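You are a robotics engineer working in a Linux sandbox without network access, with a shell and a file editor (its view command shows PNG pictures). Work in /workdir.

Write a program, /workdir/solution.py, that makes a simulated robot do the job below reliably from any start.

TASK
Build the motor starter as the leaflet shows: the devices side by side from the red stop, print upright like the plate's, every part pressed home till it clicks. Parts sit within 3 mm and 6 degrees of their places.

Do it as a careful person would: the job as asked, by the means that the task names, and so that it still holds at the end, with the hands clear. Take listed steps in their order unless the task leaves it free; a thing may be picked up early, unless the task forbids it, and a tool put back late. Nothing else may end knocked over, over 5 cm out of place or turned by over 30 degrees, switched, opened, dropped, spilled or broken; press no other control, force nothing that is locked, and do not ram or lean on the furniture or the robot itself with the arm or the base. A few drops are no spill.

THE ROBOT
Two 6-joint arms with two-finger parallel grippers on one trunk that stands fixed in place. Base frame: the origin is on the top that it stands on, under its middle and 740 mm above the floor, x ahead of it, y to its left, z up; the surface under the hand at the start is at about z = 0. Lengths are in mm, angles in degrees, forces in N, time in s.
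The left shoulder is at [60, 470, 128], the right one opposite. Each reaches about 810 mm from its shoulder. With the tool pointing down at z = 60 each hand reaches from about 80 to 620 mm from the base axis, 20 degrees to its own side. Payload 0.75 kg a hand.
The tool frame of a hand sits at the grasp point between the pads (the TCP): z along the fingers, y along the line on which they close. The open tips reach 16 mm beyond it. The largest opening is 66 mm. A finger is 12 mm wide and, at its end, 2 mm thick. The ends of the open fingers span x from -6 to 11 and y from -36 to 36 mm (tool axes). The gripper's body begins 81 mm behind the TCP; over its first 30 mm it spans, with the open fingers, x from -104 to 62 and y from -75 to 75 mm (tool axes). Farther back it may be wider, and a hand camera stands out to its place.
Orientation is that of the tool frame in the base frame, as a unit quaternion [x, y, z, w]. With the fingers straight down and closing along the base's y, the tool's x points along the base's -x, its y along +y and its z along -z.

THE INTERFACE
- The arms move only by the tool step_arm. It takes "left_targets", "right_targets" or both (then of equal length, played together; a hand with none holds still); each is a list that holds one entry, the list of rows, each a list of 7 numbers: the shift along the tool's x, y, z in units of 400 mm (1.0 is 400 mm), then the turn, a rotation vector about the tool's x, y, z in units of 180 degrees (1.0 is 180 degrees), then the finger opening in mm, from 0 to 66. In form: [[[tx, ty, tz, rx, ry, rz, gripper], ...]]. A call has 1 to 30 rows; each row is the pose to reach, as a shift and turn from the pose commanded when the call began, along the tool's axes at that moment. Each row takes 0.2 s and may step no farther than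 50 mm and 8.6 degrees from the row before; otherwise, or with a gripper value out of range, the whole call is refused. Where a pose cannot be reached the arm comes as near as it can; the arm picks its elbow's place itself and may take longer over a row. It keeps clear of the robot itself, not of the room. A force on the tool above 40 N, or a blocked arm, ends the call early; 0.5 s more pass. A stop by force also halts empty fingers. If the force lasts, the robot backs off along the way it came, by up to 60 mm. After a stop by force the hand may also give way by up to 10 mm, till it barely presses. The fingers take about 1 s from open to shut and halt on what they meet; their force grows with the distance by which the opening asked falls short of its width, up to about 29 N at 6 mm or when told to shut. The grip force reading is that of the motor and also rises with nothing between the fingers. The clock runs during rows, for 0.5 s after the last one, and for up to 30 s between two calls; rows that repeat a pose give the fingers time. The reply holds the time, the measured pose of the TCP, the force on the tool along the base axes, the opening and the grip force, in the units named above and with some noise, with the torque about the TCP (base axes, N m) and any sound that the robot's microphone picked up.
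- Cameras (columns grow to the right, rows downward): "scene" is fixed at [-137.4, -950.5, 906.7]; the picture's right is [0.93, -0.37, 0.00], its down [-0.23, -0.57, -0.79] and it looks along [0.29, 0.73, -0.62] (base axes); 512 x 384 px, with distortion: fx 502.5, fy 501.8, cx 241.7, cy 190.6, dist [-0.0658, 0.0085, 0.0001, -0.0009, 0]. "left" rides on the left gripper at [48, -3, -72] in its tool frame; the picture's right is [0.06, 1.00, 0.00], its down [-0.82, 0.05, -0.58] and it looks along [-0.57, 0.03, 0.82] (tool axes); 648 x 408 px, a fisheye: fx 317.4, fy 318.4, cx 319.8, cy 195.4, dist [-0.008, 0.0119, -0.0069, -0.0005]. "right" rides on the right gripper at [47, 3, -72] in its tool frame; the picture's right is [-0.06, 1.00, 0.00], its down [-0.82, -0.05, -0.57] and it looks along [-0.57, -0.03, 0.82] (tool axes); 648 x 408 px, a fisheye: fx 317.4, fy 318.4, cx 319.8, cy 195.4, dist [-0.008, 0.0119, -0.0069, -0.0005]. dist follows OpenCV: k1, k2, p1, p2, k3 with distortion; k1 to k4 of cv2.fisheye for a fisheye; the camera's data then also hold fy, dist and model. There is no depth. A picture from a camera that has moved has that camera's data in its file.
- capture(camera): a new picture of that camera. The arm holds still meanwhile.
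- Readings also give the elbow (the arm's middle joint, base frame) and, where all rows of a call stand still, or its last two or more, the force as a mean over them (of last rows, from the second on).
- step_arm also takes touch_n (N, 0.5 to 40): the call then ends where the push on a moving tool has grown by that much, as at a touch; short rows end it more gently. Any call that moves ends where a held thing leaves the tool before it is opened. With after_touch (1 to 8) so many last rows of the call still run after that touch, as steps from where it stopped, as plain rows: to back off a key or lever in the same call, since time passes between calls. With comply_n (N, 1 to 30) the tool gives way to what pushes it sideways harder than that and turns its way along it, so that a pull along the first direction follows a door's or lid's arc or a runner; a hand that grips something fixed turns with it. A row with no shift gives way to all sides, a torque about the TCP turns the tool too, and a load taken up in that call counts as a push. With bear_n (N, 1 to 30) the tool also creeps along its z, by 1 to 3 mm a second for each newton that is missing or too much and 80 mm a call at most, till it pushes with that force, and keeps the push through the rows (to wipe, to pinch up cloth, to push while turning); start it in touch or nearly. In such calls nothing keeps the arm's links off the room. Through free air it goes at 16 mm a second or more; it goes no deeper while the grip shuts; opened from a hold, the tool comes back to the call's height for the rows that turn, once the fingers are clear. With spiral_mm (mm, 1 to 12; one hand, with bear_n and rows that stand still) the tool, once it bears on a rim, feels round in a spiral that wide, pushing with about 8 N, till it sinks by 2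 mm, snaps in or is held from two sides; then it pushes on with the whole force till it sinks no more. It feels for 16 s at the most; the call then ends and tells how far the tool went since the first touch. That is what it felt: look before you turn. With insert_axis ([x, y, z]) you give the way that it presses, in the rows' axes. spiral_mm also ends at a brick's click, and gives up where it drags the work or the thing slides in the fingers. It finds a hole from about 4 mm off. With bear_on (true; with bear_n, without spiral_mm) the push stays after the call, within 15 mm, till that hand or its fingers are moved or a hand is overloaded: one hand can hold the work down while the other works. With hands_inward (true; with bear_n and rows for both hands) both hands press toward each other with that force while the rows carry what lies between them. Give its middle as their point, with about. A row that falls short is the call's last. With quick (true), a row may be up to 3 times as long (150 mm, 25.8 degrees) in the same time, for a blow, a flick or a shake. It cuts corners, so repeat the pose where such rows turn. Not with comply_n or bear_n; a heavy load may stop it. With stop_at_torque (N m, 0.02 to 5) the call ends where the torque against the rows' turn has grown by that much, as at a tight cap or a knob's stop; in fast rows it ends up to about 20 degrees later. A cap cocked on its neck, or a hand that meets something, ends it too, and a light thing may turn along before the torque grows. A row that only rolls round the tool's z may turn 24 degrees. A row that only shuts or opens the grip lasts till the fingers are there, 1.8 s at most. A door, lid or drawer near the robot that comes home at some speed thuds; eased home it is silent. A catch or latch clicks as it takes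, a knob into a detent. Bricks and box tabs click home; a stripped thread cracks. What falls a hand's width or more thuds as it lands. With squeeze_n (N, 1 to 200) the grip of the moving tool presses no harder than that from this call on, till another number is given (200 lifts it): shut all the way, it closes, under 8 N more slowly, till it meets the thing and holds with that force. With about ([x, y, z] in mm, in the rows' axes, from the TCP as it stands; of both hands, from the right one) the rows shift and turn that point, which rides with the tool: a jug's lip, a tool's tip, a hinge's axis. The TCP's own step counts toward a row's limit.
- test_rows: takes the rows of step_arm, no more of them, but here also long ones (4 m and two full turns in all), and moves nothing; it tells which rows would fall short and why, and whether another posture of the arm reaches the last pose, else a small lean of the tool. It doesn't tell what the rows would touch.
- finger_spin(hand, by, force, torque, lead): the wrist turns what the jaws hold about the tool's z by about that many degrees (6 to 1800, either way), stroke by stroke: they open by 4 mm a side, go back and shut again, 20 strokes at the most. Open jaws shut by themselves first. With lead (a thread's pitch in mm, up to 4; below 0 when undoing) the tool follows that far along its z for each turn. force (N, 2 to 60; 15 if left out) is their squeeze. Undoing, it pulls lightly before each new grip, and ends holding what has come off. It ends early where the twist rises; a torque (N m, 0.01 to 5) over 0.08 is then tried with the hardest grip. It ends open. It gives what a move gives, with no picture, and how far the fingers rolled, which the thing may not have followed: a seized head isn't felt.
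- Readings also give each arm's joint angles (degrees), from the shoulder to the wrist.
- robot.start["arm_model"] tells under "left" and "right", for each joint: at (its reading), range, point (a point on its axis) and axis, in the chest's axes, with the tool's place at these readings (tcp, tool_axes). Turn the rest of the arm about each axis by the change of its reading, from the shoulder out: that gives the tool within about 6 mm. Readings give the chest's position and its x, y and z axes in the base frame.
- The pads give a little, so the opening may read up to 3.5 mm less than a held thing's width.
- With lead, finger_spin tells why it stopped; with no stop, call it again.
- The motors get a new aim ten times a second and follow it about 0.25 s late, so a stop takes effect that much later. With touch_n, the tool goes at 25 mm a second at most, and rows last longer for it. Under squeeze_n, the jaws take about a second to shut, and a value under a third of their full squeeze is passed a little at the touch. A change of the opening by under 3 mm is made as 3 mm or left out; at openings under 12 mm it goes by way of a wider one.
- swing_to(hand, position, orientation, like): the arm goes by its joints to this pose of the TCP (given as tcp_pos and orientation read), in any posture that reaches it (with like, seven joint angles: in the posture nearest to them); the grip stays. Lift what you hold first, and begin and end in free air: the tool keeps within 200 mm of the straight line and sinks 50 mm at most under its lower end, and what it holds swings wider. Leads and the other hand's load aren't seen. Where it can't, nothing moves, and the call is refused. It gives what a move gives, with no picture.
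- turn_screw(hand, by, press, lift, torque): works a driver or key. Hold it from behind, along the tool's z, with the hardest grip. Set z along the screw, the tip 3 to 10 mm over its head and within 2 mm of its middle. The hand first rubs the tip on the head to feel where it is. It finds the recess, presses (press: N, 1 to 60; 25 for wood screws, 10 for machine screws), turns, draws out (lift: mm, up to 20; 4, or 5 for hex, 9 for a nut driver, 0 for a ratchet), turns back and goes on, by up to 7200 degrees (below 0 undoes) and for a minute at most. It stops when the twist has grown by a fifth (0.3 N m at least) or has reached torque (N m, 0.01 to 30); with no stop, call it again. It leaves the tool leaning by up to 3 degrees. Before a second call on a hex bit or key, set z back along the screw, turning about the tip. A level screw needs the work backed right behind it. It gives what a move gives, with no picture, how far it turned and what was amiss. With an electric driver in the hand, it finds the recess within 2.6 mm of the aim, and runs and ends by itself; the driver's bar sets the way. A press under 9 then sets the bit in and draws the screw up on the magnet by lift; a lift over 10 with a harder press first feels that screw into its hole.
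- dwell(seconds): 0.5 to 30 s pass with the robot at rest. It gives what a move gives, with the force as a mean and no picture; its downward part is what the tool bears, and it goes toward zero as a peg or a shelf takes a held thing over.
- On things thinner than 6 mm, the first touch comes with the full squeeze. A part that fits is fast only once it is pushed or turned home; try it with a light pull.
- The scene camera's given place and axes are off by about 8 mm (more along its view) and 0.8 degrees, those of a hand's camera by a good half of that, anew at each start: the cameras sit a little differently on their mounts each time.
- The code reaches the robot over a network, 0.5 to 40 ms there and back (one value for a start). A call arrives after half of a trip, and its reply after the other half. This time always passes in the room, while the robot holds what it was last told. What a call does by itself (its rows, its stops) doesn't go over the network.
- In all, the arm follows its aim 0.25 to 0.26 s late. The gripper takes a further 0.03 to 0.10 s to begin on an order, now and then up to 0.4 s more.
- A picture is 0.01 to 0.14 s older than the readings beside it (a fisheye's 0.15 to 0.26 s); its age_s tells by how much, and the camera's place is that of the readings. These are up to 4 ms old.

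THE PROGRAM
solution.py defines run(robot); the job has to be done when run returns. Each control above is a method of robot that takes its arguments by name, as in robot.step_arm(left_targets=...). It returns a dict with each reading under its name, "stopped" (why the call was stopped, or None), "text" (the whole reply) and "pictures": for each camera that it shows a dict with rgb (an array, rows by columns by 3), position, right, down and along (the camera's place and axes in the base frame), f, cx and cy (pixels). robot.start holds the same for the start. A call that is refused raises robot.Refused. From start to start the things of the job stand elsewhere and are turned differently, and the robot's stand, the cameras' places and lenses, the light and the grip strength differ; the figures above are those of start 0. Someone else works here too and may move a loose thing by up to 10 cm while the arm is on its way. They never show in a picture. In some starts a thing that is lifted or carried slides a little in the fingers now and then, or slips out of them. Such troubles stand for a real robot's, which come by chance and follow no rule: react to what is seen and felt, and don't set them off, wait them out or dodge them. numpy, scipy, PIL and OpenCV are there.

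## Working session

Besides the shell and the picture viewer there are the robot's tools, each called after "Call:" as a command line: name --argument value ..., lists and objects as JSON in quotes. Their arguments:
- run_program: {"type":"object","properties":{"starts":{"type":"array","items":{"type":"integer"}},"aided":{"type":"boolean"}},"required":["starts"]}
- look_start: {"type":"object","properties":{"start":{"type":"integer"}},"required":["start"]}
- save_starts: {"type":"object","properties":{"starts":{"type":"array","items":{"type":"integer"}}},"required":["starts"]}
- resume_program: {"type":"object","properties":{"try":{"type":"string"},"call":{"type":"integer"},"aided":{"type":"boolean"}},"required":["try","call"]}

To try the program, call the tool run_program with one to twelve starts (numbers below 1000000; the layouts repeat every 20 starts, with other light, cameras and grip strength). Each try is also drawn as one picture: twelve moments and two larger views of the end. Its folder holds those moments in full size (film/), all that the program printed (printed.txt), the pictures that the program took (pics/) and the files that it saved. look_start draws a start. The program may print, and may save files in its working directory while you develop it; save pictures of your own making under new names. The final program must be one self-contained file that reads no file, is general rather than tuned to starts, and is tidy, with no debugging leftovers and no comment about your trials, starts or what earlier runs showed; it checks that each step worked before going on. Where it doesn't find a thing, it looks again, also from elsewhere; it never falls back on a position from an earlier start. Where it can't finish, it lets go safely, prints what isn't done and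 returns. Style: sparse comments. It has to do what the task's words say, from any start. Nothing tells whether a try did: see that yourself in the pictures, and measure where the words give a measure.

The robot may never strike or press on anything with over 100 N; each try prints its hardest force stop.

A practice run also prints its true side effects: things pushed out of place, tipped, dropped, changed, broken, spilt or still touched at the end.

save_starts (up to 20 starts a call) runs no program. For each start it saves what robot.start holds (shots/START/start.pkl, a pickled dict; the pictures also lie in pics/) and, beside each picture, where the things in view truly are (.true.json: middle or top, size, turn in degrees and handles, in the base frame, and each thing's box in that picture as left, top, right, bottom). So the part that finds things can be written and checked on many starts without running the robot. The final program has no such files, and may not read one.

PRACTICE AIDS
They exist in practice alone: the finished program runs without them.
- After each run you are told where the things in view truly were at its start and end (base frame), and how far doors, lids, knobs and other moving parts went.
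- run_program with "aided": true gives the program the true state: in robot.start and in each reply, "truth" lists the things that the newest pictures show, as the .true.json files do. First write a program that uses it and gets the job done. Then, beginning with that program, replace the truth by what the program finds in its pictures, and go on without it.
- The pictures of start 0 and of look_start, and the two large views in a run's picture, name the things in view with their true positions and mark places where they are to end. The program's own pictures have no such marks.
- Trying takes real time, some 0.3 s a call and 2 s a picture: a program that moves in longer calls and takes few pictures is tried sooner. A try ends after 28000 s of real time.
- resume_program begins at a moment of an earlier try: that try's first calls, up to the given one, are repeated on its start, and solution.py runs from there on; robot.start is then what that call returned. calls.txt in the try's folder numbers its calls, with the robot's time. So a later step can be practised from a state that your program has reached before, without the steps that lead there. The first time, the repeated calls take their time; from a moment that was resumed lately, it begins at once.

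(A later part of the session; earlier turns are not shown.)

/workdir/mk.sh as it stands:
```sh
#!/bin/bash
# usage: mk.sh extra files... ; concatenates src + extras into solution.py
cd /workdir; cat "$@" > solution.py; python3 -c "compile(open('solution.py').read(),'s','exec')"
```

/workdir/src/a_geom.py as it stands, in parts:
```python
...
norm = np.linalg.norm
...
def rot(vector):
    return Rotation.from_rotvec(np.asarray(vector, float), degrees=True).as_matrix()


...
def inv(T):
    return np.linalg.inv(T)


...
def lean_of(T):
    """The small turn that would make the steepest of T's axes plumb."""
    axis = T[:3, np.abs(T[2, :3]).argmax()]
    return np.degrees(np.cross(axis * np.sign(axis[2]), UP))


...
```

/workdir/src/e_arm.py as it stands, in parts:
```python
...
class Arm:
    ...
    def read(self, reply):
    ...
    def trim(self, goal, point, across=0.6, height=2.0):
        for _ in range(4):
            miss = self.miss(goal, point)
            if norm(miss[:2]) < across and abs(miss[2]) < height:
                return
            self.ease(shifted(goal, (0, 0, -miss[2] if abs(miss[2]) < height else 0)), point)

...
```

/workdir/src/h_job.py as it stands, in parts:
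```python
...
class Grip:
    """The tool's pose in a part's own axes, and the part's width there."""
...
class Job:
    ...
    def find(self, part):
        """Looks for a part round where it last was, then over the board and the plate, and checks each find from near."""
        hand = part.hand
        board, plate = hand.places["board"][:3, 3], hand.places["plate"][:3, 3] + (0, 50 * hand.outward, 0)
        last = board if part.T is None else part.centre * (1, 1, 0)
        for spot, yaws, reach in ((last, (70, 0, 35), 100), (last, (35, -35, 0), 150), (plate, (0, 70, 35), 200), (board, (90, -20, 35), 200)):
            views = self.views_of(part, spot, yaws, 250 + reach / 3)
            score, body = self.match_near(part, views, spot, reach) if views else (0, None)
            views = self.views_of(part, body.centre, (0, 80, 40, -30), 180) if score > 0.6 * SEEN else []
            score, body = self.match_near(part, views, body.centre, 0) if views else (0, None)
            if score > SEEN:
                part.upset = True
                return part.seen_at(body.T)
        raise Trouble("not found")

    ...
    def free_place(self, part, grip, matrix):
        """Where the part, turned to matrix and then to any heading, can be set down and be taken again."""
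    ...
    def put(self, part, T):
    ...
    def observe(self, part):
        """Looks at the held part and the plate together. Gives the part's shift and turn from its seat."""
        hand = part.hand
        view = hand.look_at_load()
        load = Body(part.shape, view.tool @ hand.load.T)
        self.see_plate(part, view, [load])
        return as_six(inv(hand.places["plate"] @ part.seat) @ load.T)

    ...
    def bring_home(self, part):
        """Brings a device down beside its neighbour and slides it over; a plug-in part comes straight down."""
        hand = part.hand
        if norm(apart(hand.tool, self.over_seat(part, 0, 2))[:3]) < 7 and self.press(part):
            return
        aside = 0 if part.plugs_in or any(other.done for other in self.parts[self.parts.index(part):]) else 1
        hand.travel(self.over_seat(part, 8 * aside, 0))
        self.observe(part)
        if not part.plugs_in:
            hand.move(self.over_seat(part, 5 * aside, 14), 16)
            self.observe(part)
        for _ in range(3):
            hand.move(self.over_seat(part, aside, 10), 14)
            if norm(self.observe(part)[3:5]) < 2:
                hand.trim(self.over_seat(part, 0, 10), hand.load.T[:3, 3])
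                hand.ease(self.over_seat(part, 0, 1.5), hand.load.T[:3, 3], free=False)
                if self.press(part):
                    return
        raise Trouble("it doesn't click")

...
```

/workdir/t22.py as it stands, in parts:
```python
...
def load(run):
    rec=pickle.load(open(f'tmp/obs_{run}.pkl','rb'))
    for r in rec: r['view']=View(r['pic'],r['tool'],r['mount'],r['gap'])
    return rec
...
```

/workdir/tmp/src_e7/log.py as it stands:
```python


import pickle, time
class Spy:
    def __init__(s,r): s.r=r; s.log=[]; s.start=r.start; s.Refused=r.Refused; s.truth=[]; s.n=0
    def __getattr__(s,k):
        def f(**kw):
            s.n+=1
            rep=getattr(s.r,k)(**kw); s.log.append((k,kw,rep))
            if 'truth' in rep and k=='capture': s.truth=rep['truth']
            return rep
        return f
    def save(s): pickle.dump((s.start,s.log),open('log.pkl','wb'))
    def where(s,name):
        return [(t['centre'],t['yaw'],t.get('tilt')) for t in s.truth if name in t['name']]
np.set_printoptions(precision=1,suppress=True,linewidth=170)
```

```bash
cd /workdir && cat src/e_arm.py src/f_calib.py src/log.py; cat sm.py
```

```text
# ---------------------------------------------------------------- arms

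JOINTS = [0, 1, 3, 4, 5, 6]
FRICTION = np.array([0.33, 0.6, 0.44, 0.12, 0.11, 0.23])  # degrees by which a sliding joint trails its aim
STIFFNESS = np.array([1.2, 4.4, 3.9, 1.4, 0.7, 0.3])  # N m per degree
SCATTER = np.array([0.1, 0.16, 0.25, 0.1, 0.16, 0.15])
UNITS = np.array([400, 400, 400, 180, 180, 180])
SMOOTH = [1, 3, 4, 5]  # the joints that can make small steps
OPEN = 66.0


class Trouble(Exception):
    pass


class Chain:
    """An arm's joints, from the robot's own model."""

    def __init__(self, model, chest):
        self.at, self.range = np.array(model["at"])[JOINTS], np.array(model["range"])[JOINTS]
        self.points, axes = np.array(model["point"])[JOINTS] + chest, np.array(model["axis"])[JOINTS]
        self.axes = axes / norm(axes, axis=1)[:, None]
        self.tool = pose(np.add(model["tcp"], chest), rot(rotvec(np.transpose(model["tool_axes"]))))

    def forward(self, angles):
        """The tool's pose and its slopes against the joints."""
        T, axes, points = np.eye(4), [], []
        for axis, point, turn in zip(self.axes, self.points, rot(self.axes * (angles - self.at)[:, None])):
            axes.append(T[:3, :3] @ axis)
            points.append(apply(T, point))
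            T = T @ pose(point - turn @ point, turn)
        T = T @ self.tool
        return T, np.vstack([np.radians(np.cross(axes, T[:3, 3] - np.array(points))).T, np.transpose(axes)])

    def solve(self, goal, angles):
        for _ in range(50):
            T, slopes = self.forward(angles)
            miss = apart(goal, T)
            if np.abs(miss).max() < 0.002:
                angles = wrap(angles)
                inside = (angles > self.range[:, 0] + 2) & (angles < self.range[:, 1] - 2)
                return angles if inside.all() else None
            step = np.linalg.solve(slopes.T @ slopes + 1e-5 * np.eye(6), slopes.T @ miss)
            angles = angles + step * min(1, 15 / np.abs(step).max())
        return None


class Sag:
    """How far the joints rest from their aims, learnt on the way. The state holds each joint's own share, the
    weights that the arm and its load hang on them, and the error in the pose that is believed to be commanded."""

    def __init__(self, chain):
        self.chain = chain
        self.state = np.r_[0, 0.35, -0.1, 0, 0.4, 0, -1, 0.8, 3.3, 0.016, 0, np.zeros(6)]
        self.doubt = np.diag(np.r_[np.full(6, 0.25), 2, 1, 2, 0.01, 0, 3, 3, 3, 0.7, 0.7, 0.7] ** 2)

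    def terms(self, angles):
        T, slopes = self.chain.forward(angles)
        points = np.array([[0, 0, 0], [100, 0, 0], [0, 0, -186], [0, 0, 30]]) @ T[:3, :3].T
        levers = np.degrees(slopes[2] + np.radians(np.cross(slopes[3:].T, points[:, None])[..., 2])) / -1000 / STIFFNESS
        return np.c_[np.eye(6), levers[:3].T, np.eye(6)[1] * angles[1], levers[3], inv(slopes)]

    def at(self, angles):
        return self.terms(angles) @ self.state

    def carry(self, weight):
        self.state[10], self.doubt[10], self.doubt[:, 10] = weight, 0, 0
        self.doubt[10, 10] = (0.3 * weight) ** 2

    def lose_track(self):
        self.doubt[11:, 11:] += np.diag([6, 6, 6, 1.5, 1.5, 1.5]) ** 2

    def learn(self, angles, surprise, joints):
        """Gives the shift and turn by which the commanded pose has to be corrected."""
        self.doubt[:6, :6] += 0.05 ** 2 * np.eye(6)
        terms = self.terms(angles)[joints]
        gain = self.doubt @ terms.T @ inv(terms @ self.doubt @ terms.T + np.diag(SCATTER[joints] ** 2))
        self.state += gain @ surprise[joints]
        self.doubt -= gain @ terms @ self.doubt
        correction, self.state[11:] = self.state[11:].copy(), 0
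        return correction


class Arm:
    """Moves one tool to true poses: allows for the joints' offsets, their sag and their friction."""

    def __init__(self, robot, side):
        self.robot, self.side = robot, side
        self.chain = Chain(robot.start["arm_model"][side], np.array(robot.start["chest position"]))
        self.errors, self.sag = np.zeros(9), Sag(self.chain)
        self.opening, self.clicked, self.popped = OPEN, False, False
        self.read(robot.start)
        self.aim = self.angles - self.sag.at(self.angles)
        self.command = self.chain.forward(self.aim)[0]

    def read(self, reply):
        self.stopped = reply.get("stopped")
        for sound in re.findall("snap|click|pop", str(reply.get("heard"))):
            self.clicked = sound != "pop"
            self.popped |= sound == "pop"
        self.gap = reply[self.side + "_finger_gap"]
        self.force = np.array(reply.get(self.side + "_mean force", reply[self.side + "_force"]))
        self.reading = pose(reply[self.side + "_tcp_pos"],
                            Rotation.from_quat(reply[self.side + "_orientation"]).as_matrix())
        rounded = np.array(reply[self.side + "_joint angles"])[JOINTS]
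        T, slopes = self.chain.forward(rounded)
        self.angles = rounded + np.linalg.solve(slopes.T @ slopes + 3 * np.eye(6), slopes.T @ apart(self.reading, T))

    def tool_at(self, angles, errors=None):
        errors = self.errors if errors is None else errors
        return shifted(self.chain.forward(angles + errors[:6])[0], errors[6:])

    @property
    def tool(self):
        return self.tool_at(self.angles)

    def angles_for(self, goal, near=None):
        near = self.angles if near is None else near
        angles = self.chain.solve(shifted(goal, -self.errors[6:]), near + self.errors[:6])
        if angles is None:
            raise Trouble("out of reach")
        return angles - self.errors[:6]

    def eased(self, goal):
        """The goal, leant toward the shoulder as far as it takes to keep the elbow bent."""
        out = np.r_[(goal[:3, 3] - self.chain.points[0])[:2], 0]
        for lean in range(0, 25, 2):
            T = turned(goal, goal[:3, 3], lean * np.cross(out / norm(out), UP))
            angles = self.chain.solve(T, self.angles + self.errors[:6])
            if angles is not None and angles[2] > 42:
                break
        return T

    def slopes_at(self, point):
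        """How a point given in the tool's axes shifts, and how the tool turns, with each joint."""
        T, slopes = self.chain.forward(self.angles + self.errors[:6])
        slopes[:3] += np.radians(np.cross(slopes[3:].T, T[:3, :3] @ point)).T
        return slopes

    def rows(self, aims, opening):
        steps = [as_six(inv(self.command) @ self.chain.forward(aim)[0]) for aim in aims]
        for before, step in zip(steps, steps[1:]):
            if before[3:] @ step[3:] < -90 ** 2:  # past half a turn
                step[3:] *= 1 - 360 / norm(step[3:])
        return {self.side + "_targets": [[[*map(float, step / UNITS), float(opening)] for step in steps]]}

    def send(self, aims):
        self.read(self.robot.step_arm(**self.rows(aims, self.opening)))
        self.aim = self.angles if self.stopped else aims[-1]
        self.command = self.chain.forward(self.aim)[0]
        if self.stopped:
            self.sag.lose_track()
            raise Trouble(self.stopped)

    def follow(self, path, free=True):
        """Leads each joint along the path by its friction and lets it rest at the end. A free way teaches the sag."""
        before = self.angles
        steps = np.diff([before, *path], axis=0)
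        leads = FRICTION * np.where(np.abs(steps) > 0.01 * np.abs(steps).max(1, keepdims=True), np.sign(steps), 0)
        aims = path - np.array([self.sag.at(angles) for angles in path])
        self.send([*(aims + leads), aims[-1] + leads[-1], aims[-1] + leads[-1], aims[-1]])
        if free:
            way = np.sign(leads[-1])
            slid = (way * (path[-1] - before) > 0.1) | (way * (path[-1] - path[len(path) // 3]) > 0.5)
            correction = self.sag.learn(self.angles, self.angles - path[-1], np.flatnonzero(slid))
            self.command = pose(self.command[:3, 3] + correction[:3], rot(correction[3:]) @ self.command[:3, :3])

    def path(self, goal, shares):
        """Joint angles along a straight line to goal, turning the way that the joints' ranges allow."""
        start, way, path = self.tool[:3, 3], self.angles_for(goal) - self.angles, []
        for share in shares:
            near = self.angles + share * way
            path.append(self.angles_for(pose(start + share * (goal[:3, 3] - start), self.tool_at(near)[:3, :3]), near))

    def move(self, goal, step=28.0):
        """Goes straight to goal, step mm a row at most."""
        poses = [self.tool_at(angles) for angles in self.path(goal, np.linspace(0, 1, 5))]
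        ways = np.array([apart(b, a) for a, b in zip(poses, poses[1:])])
        count = 4 * max(norm(ways[:, :3], axis=1).max() / step, norm(ways[:, 3:], axis=1).max() / 5.5)
        if count > 23:
            self.move(poses[2], step)
            return self.move(goal, step)
        steps = np.r_[0.5, np.ones(max(0, int(count) - 1)), 0.7, 0.45, 0.25, 0.1]
        self.follow(self.path(goal, np.cumsum(steps) / steps.sum()))

    def miss(self, goal, point):
        return apply(goal, point) - apply(self.tool, point)

    def ease(self, goal, point, free=True):
        """Brings a point of the tool to where it would be at goal with the shoulder and the wrist alone."""
        turn = np.zeros(6)
        wanted = np.r_[self.miss(goal, point), apart(goal, self.tool)[5]]
        slopes = self.slopes_at(point)[[0, 1, 2, 5]][:, SMOOTH]
        turn[SMOOTH] = np.linalg.solve(slopes.T @ slopes + 0.02 * np.eye(4), slopes.T @ wanted)
        turn[np.abs(turn) < 0.06] = 0
        self.follow(self.angles + np.outer([0.25, 0.5, 0.75, 0.92, 1], turn), free)

    def trim(self, goal, point, across=0.6, height=2.0):
        for _ in range(4):
            miss = self.miss(goal, point)
            if norm(miss[:2]) < across and abs(miss[2]) < height:
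                return
            self.ease(shifted(goal, (0, 0, -miss[2] if abs(miss[2]) < height else 0)), point)

    def bear(self, force, point):
        """Pushes with about that force (base axes) at a point of the tool, by leading each joint as its load asks."""
        load = np.degrees(self.slopes_at(point)[:3].T @ force) / 1000 / STIFFNESS
        aim = self.angles - self.sag.at(self.angles) + load + FRICTION * np.sign(load) * (0, 1, 0, 0, 0, 0)
        self.send([*np.linspace(self.aim, aim, 5)[1:], aim, aim])

    def set_opening(self, opening):
        self.opening = float(opening)
        self.read(self.robot.step_arm(**{self.side + "_targets": [[[0.0] * 6 + [self.opening]] * 3]}))


# ---------------------------------------------------------------- calibration

def mount_from_fingers(views):
    """Where the camera sits on the hand, from the outline of the open fingers against the brightest background."""
    view = views[0]
    bright = np.minimum(np.max([v.rgb.max(2) for v in views], 0), 110).astype(np.float32)
    points, across = [], []
    for start, end, first, last, outward in FINGER_EDGES:
        for side in (-1, 1):
            shares = np.linspace(first, last, 6 if start[2] == end[2] else 14)[:, None]
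            line = (np.add(start, shares * np.subtract(end, start)) + (0, view.gap / 2, 0)) * (1, side, 1)
            along = np.gradient(view.lens_map(apply(inv(view.mount), line)), axis=0)
            points.append(line)
            across.append(along[:, ::-1] * (-1, 1) / norm(along, axis=1)[:, None] * side * outward)
    points, across = np.concatenate(points), np.concatenate(across)
    best = np.zeros(3)
    for reach, count, blur in ((13, 19, 3.0), (2, 9, 1.5), (0.6, 9, 1.0)):
        shifts = best + grid(*[np.linspace(-reach, reach, count)] * 3)
        pixels = view.lens_map(apply(inv(view.mount), points - shifts[:, None]))
        image = cv2.GaussianBlur(bright, (0, 0), blur)
        step = view.sample(image, pixels + blur * across) - view.sample(image, pixels - blur * across)
        best = shifts[step.mean(1).argmax()]
    return shifted(view.mount, best)


def calibrate(arm, sightings):
    """Fits the joints' offsets to sightings (name, joint angles, tool pose, Fit) of things that lie flat and still."""
    names = sorted({sighting[0] for sighting in sightings})
    seen = {name: fit.move @ fit.pivot for name, _, _, fit in sightings}
    weights = [np.linalg.cholesky(inv(inv(fit.information) + np.diag([0.7, 0.7, 0.7, 0.15, 0.15, 0.15]) ** 2)).T
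               for *_, fit in sightings]

    def places(values):
        return {name: flat(x, y, 0, yaw) for name, (x, y, yaw) in zip(names, values[9:].reshape(-1, 3))}

    def misses(values):
        place = places(values)
        rows = [weight @ as_six(inv(fit.move @ fit.pivot) @ tool @ inv(arm.tool_at(angles, values[:9])) @ place[name])
                for (name, angles, tool, fit), weight in zip(sightings, weights)]
        return np.r_[np.concatenate(rows), values[:9] / (1, 1.5, 1.5, 4, 4, 5, 3, 3, 3)]

    start = np.concatenate([arm.errors] + [[*seen[name][:2, 3], yaw_of(seen[name])] for name in names])
    result = least_squares(misses, start, loss="soft_l1", f_scale=2)
    arm.errors = result.x[:9]
    return places(result.x)


import pickle, time, functools
np.set_printoptions(precision=1,suppress=True,linewidth=200)
TR=open('trace.txt','w',buffering=1)
def tr(*a): print(SP.n,*a,file=TR)
class Spy:
    def __init__(s,r): s.r=r; s.log=[]; s.start=r.start; s.Refused=r.Refused; s.truth={}; s.n=0; s.t=0
    def __getattr__(s,k):
        def f(**kw):
            s.n+=1
            rep=getattr(s.r,k)(**kw); s.log.append((k,kw,rep)); s.t=rep.get('t',s.t)
            if k=='capture': s.truth=rep.get('truth',[])
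            if rep.get('heard') or rep.get('stopped'): tr('   >>',rep.get('heard'),rep.get('stopped'))
            if k=='test_rows' and 'every' not in rep['text']: tr('   test',rep['text'][:150])
            return rep
        return f
    def save(s): pickle.dump((s.start,s.log),open('log.pkl','wb'))
def near_truth(name,c):
    t=[t for t in SP.truth if name.split()[-1] in t['name'].split()[-1] and (not 'terminal' in name or name==t['name'])]
    if not t: return None
    t=min(t,key=lambda t:norm(np.subtract(t['centre'],c))); return t['centre'],t['yaw'],t['tilt']
def spy(cls,name,after):
    f=getattr(cls,name)
    def g(self,*a,**k):
        r=f(self,*a,**k); after(self,r,*a); return r
    setattr(cls,name,g)
def before(cls,name,fn):
    f=getattr(cls,name)
    def g(self,*a,**k):
        fn(self,*a); return f(self,*a,**k)
    setattr(cls,name,g)
_so=judge; LS=[0]
def judge(*a): r=_so(*a); LS[0]=r[0]; return r
_bo=best_of
def best_of(m): r=_bo(m); LS[0]=r[0]; return r
_Fit=Fit; LF=[None]
def Fit(*a): LF[0]=_Fit(*a); return LF[0]
spy(Part,'seen_at',lambda p,r,T:tr(' seen',p.name,'%.2f'%LS[0],p.centre,rotvec(p.T[:3,:3]),near_truth(p.name,p.centre)))
spy(Job,'observe',lambda j,r,p:tr('  obs',r,'held',as_six(p.grip.T@p.hand.load.T),'%.2f'%p.hand.support,'plate',LF[0].six,'%.2f'%LF[0].support,near_truth(p.name,(p.hand.tool@p.hand.load.T)[:3,3])))
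spy(Job,'inspect',lambda j,r,p,v:tr(' DONE',p.name,LF[0].six,'%.2f'%LS[0],'nominal y',-25-p.seat[0,3],near_truth(p.name,p.centre),'t',SP.t))
spy(Job,'match_near',lambda j,r,p,v,s,re:tr(' match',re,'%.2f'%r[0],r[1] and (r[1].centre,rotvec(r[1].T[:3,:3])),near_truth(p.name,s)))
spy(Arm,'bear',lambda h,r,f,pt:tr('   bear',-f[2],apply(h.tool,pt),h.force))
spy(Hand,'survey',lambda h,r:tr(h.side,h.errors,len(h.sightings),h.places['plate'][:2,3]))
before(Job,'take',lambda j,p,g:tr('TAKE',p.name,'std' if g is p.grip else as_six(g.T)))
before(Job,'put',lambda j,p,T:tr('PUT',p.name,as_six(T)))
before(Job,'find',lambda j,p:tr('FIND',p.name,None if p.T is None else p.centre))
_print=print
def print(*a,**k):
    if not k: tr('PRINT',*a); a=(SP.n,*[str(x)[:110] for x in a])
    _print(*a,**k)
ONLY=None
_build=Job.build
def build(self):
    if ONLY is None: return _build(self)
    self.survey()
    for a,b in zip([ONLY[0],*ONLY],ONLY):
        if self.parts[a].hand is not self.parts[b].hand: self.parts[a].hand.park()
        self.mount(self.parts[b])
Job.build=build
_run=run
def run(robot):
    global SP
    SP=Spy(robot); t0=time.process_time()
    try: _run(SP)
    finally: SP.save(); _print('calls',SP.n,'t',SP.t,'cpu',round(time.process_time()-t0))
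import sys,re,glob
for d in sorted(glob.glob(f'/workdir/runs/{sys.argv[1]}_*'),key=lambda d:int(d.split('start')[1])):
    L=open(d+'/trace.txt').read().splitlines(); print('==',d.split('/')[-1],'done',sum(' DONE ' in l for l in L),'snaps',sum('>> snap' in l for l in L),'presses',sum('bear 6.0' in l for l in L))
    for l in L:
        if ' DONE ' in l:
            m=re.search(r'DONE (.*?) \[(.*?)\] ([\d.]+) nominal y (\S+) \(\[(.*?)\], (\S+), (\d+)\)',l)
            if not m: continue
            c=[float(v) for v in m[5].split(',')]
            if abs(c[0]-270)>1 or (abs(c[1]-float(m[4]))>2 and 'grey' not in l) or int(m[7])>3 or abs(abs(float(m[6]))-90)>1 or float(m[3])<0.3: print('  ',l[:150])
        elif re.search(r'PRINT|FIND|PUT| match ',l) and 'Every part' not in l or ('>>' in l and '>> snap None' not in l): print('  ',l[:170])
    import pickle
    st,log=pickle.load(open(d+'/log.pkl','rb')); last={}
    for k,kw,r in log:
        for t in r.get('truth',[]) if k=='capture' else []: last[t['name']]=t
    print('   last tilts',{n:(t['tilt'],t['centre'][1]) for n,t in last.items() if t['tilt']>1})
```

```bash
cd /workdir && awk '$1>=135 && $1<=215' runs/018_start24/trace.txt | cut -c1-210
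```

```text
136  seen relay socket 0.52 [350.  295.6  27.5] [  0.   0. -82.] ([351.0, 300.0, 27.0], -81.0, 0)
142   obs [13.8 -0.3 88.   2.3 -7.3  0.5] held [-1.5 -0.2 -0.2 -0.5  0.7 -0.1] 0.55 plate [-0.4  0.6 -2.5 -0.2  0.2 -0. ] 0.51 ([269.0, -65.0, 118.0], -90.0, 8)
144   obs [ 4.7  0.8 16.4 -0.1 -3.5  0.4] held [-0.5 -0.4 -1.4 -1.1 -2.1  0.5] 0.54 plate [ 1.4 -0.2  3.  -0.4  0.5 -0. ] 0.46 ([271.0, -59.0, 49.0], -90.0, 3)
146   obs [ 2.5 -0.5 13.2  0.1 -0.1 -0.2] held [-0.5 -0.3 -1.4 -1.  -2.1  0.5] 0.53 plate [-0.2 -0.3 -1.  -0.4  0.3 -0. ] 0.43 ([269.0, -57.0, 45.0], -91.0, 1)
150    >> snap None
150    bear 6.0 [265.4 -58.8  15.4] [-2.7  7.4  3. ]
151    >> pop None
151    bear -0.0 [265.6 -59.4  15.3] [ 3.5 -9.1  2.6]
152    >> snap None
153   obs [ 1.3 -0.1  0.4 -0.3  0.3 -0. ] held [-0.6 -0.4 -1.4 -1.  -2.1  0.5] 0.53 plate [-0.4  0.5  0.3 -0.2  0.4  0.1] 0.42 ([270.0, -56.0, 33.0], -91.0, 1)
158    >> pop None
159    bear 6.0 [264.7 -56.2  23. ] [ 1.2 -2.8  0.1]
160   obs [ 1.5 -0.2  7.8 -0.1  0.6  0. ] held [-0.4 -0.4 -1.4 -1.1 -2.2  0.6] 0.53 plate [-2.2 -0.8  0.3 -0.3  0.3 -0.1] 0.47 ([269.0, -54.0, 40.0], -91.0, 1)
161    bear -0.0 [264.6 -56.2  26.9] [  5.6 -15.4  -0.7]
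163   obs [ 1.6 -0.6 18.3  0.1 -0.3 -0.2] held [-0.4 -0.4 -1.4 -1.1 -2.3  0.5] 0.54 plate [-0.1  0.2 -0.7 -0.2  0.3 -0.1] 0.47 ([269.0, -54.0, 50.0], -91.0, 1)
169    bear 6.0 [265.  -56.2  20.6] [-0.2  0.5  3.4]
170   obs [ 1.8 -0.1  5.9  0.7  0.4 -0.3] held [-0.4 -0.3 -1.4 -0.9 -2.3  0.4] 0.53 plate [-0.2  0.1  0.2 -0.2  0.3  0.2] 0.46 ([269.0, -54.0, 38.0], -91.0, 2)
171    bear 12.0 [265.2 -56.3  18.7] [-1.4  3.8  8.6]
172    >> snap None
172    bear 18.0 [265.1 -56.2  15. ] [ 1.7 -4.9 15.5]
173    bear -0.0 [265.2 -56.3  15. ] [-1.4  3.2 -4.7]
176  DONE relay socket [ 0.3 -0.4  0.4  0.8  0.9 -0.6] 0.38 nominal y -54.5 ([269.0, -54.0, 32.0], -91.0, 1) t 338.6
179  DONE contactor [-1.2 -0.3  0.6 -0.4  1.1  0.1] 0.44 nominal y 1.0 ([270.0, 2.0, 47.0], -90.0, 0) t 343.1
181  DONE timer [ 0.   0.4  0.5 -0.7 -0.4  0.1] 0.77 nominal y -31.0 ([270.0, -30.0, 47.0], -90.0, 1) t 345.5
183 TAKE grey terminal std
185  seen grey terminal 0.81 [ 227.7 -303.5   32.4] [  0.    0.  -89.9] ([228.0, -305.0, 31.0], -90.0, 0)
187  seen grey terminal 0.79 [ 228.2 -303.7   32.2] [  0.    0.  -89.8] ([228.0, -305.0, 31.0], -90.0, 0)
194   obs [ 7.7 -1.1 85.6  0.5 -0.5 -0.1] held [-1.   0.4 -2.1  0.4 -0.6 -0. ] 0.51 plate [-2.4  0.8  1.2  0.1  0.1 -0. ] 0.49 ([270.0, -81.0, 122.0], -90.0, 1)
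196   obs [ 4.5  1.5 14.9  0.3  0.4 -0.2] held [-1.   0.4 -1.8  0.5 -0.6 -0.1] 0.56 plate [ 0.8 -0.5  0.4  0.1  0.1 -0.2] 0.43 ([271.0, -79.0, 51.0], -90.0, 1)
198   obs [ 1.8 -1.6  9.5  0.1 -0.2 -0.1] held [-1.   0.6 -2.   0.6 -0.6 -0.1] 0.57 plate [-0.  -0.4 -0.   0.   0.1  0. ] 0.43 ([268.0, -76.0, 46.0], -90.0, 1)
201    bear 6.0 [269.2 -73.8  15.7] [-1.5 -2.5  3.2]
202   obs [ 0.9  0.1  0.6 -0.1 -0.2 -0.1] held [-1.   0.5 -1.9  0.4 -0.6 -0.1] 0.58 plate [ 0.2  0.1  0.4  0.1  0.1 -0.1] 0.42 ([270.0, -75.0, 38.0], -90.0, 1)
203    bear 12.0 [269.3 -73.8  15.5] [ 0.1 -0.6 13.4]
204    >> snap None
204    bear 18.0 [269.4 -73.5  14.5] [ 0.6  1.2 19.3]
205    bear -0.0 [269.2 -73.1  14.5] [ 0.8  1.2 -1.2]
208  DONE grey terminal [ 0.5  0.1  0.2  0.3 -0.   0.2] 0.51 nominal y -75.0 ([270.0, -74.0, 36.0], -90.0, 0) t 391.1
209 TAKE grey terminal std
212  seen grey terminal 0.82 [ 231.8 -354.4   32.7] [  0.    0.  -83.8] ([232.0, -356.0, 31.0], -84.0, 0)
214  seen grey terminal 0.79 [ 232.2 -354.5   32.3] [  0.    0.  -83.9] ([232.0, -356.0, 31.0], -84.0, 0)
```

```bash
cd /workdir && ls runs | tail -30; ls runs/018_start24; cat runs/018_start24/printed.txt | head -30
```

```text
016_start0
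016_start1
016_start16
016_start17
016_start18
016_start19
016_start2
016_start3
016_start4
016_start5
016_start8
016_start9
017_start12
017_start16
017_start17
017_start19
017_start8
017_start9
018_start20
018_start21
018_start22
018_start23
018_start24
018_start25
018_start26
018_start27
018_start28
018_start29
018_start30
018_start31
calls.txt
film
film.png
log.pkl
pics
printed.txt
solution.py
trace.txt
394 relay: it isn't where it was
451 Every part has clicked home and was seen in its place.
calls 451 t 799.7 cpu 50
```

```bash
cd /workdir && cp -r src tmp/src_018 && python3 - <<'E'
p='src/h_job.py'; s=open(p).read()
old='''        hand = part.hand
        T = hand.tool @ hand.load.T
        self.put(part, self.free_place(part, Grip(inv(hand.load.T), hand.gap), rot(lean_of(T)) @ T[:3, :3]))
'''
new='''        """Puts the held part on a free place, or else back where it was taken from."""
        hand, place = part.hand, part.T
        T = hand.tool @ hand.load.T
        with suppress(Trouble):
            place = self.free_place(part, Grip(inv(hand.load.T), hand.gap), rot(lean_of(T)) @ T[:3, :3])
        self.put(part, place)
'''
assert old in s; s=s.replace(old,new)
old='''            if norm(self.observe(part)[3:5]) < 2:
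                hand.trim('''
new='''            off = self.observe(part)
            if hand.clicked and off[2] < 2:
                return
            if norm(off[3:5]) < 2:
                hand.trim('''
assert old in s; s=s.replace(old,new)
open(p,'w').write(s)
E
./mk.sh src/[a-h]_*.py src/log.py
```

```text
(no output)
```

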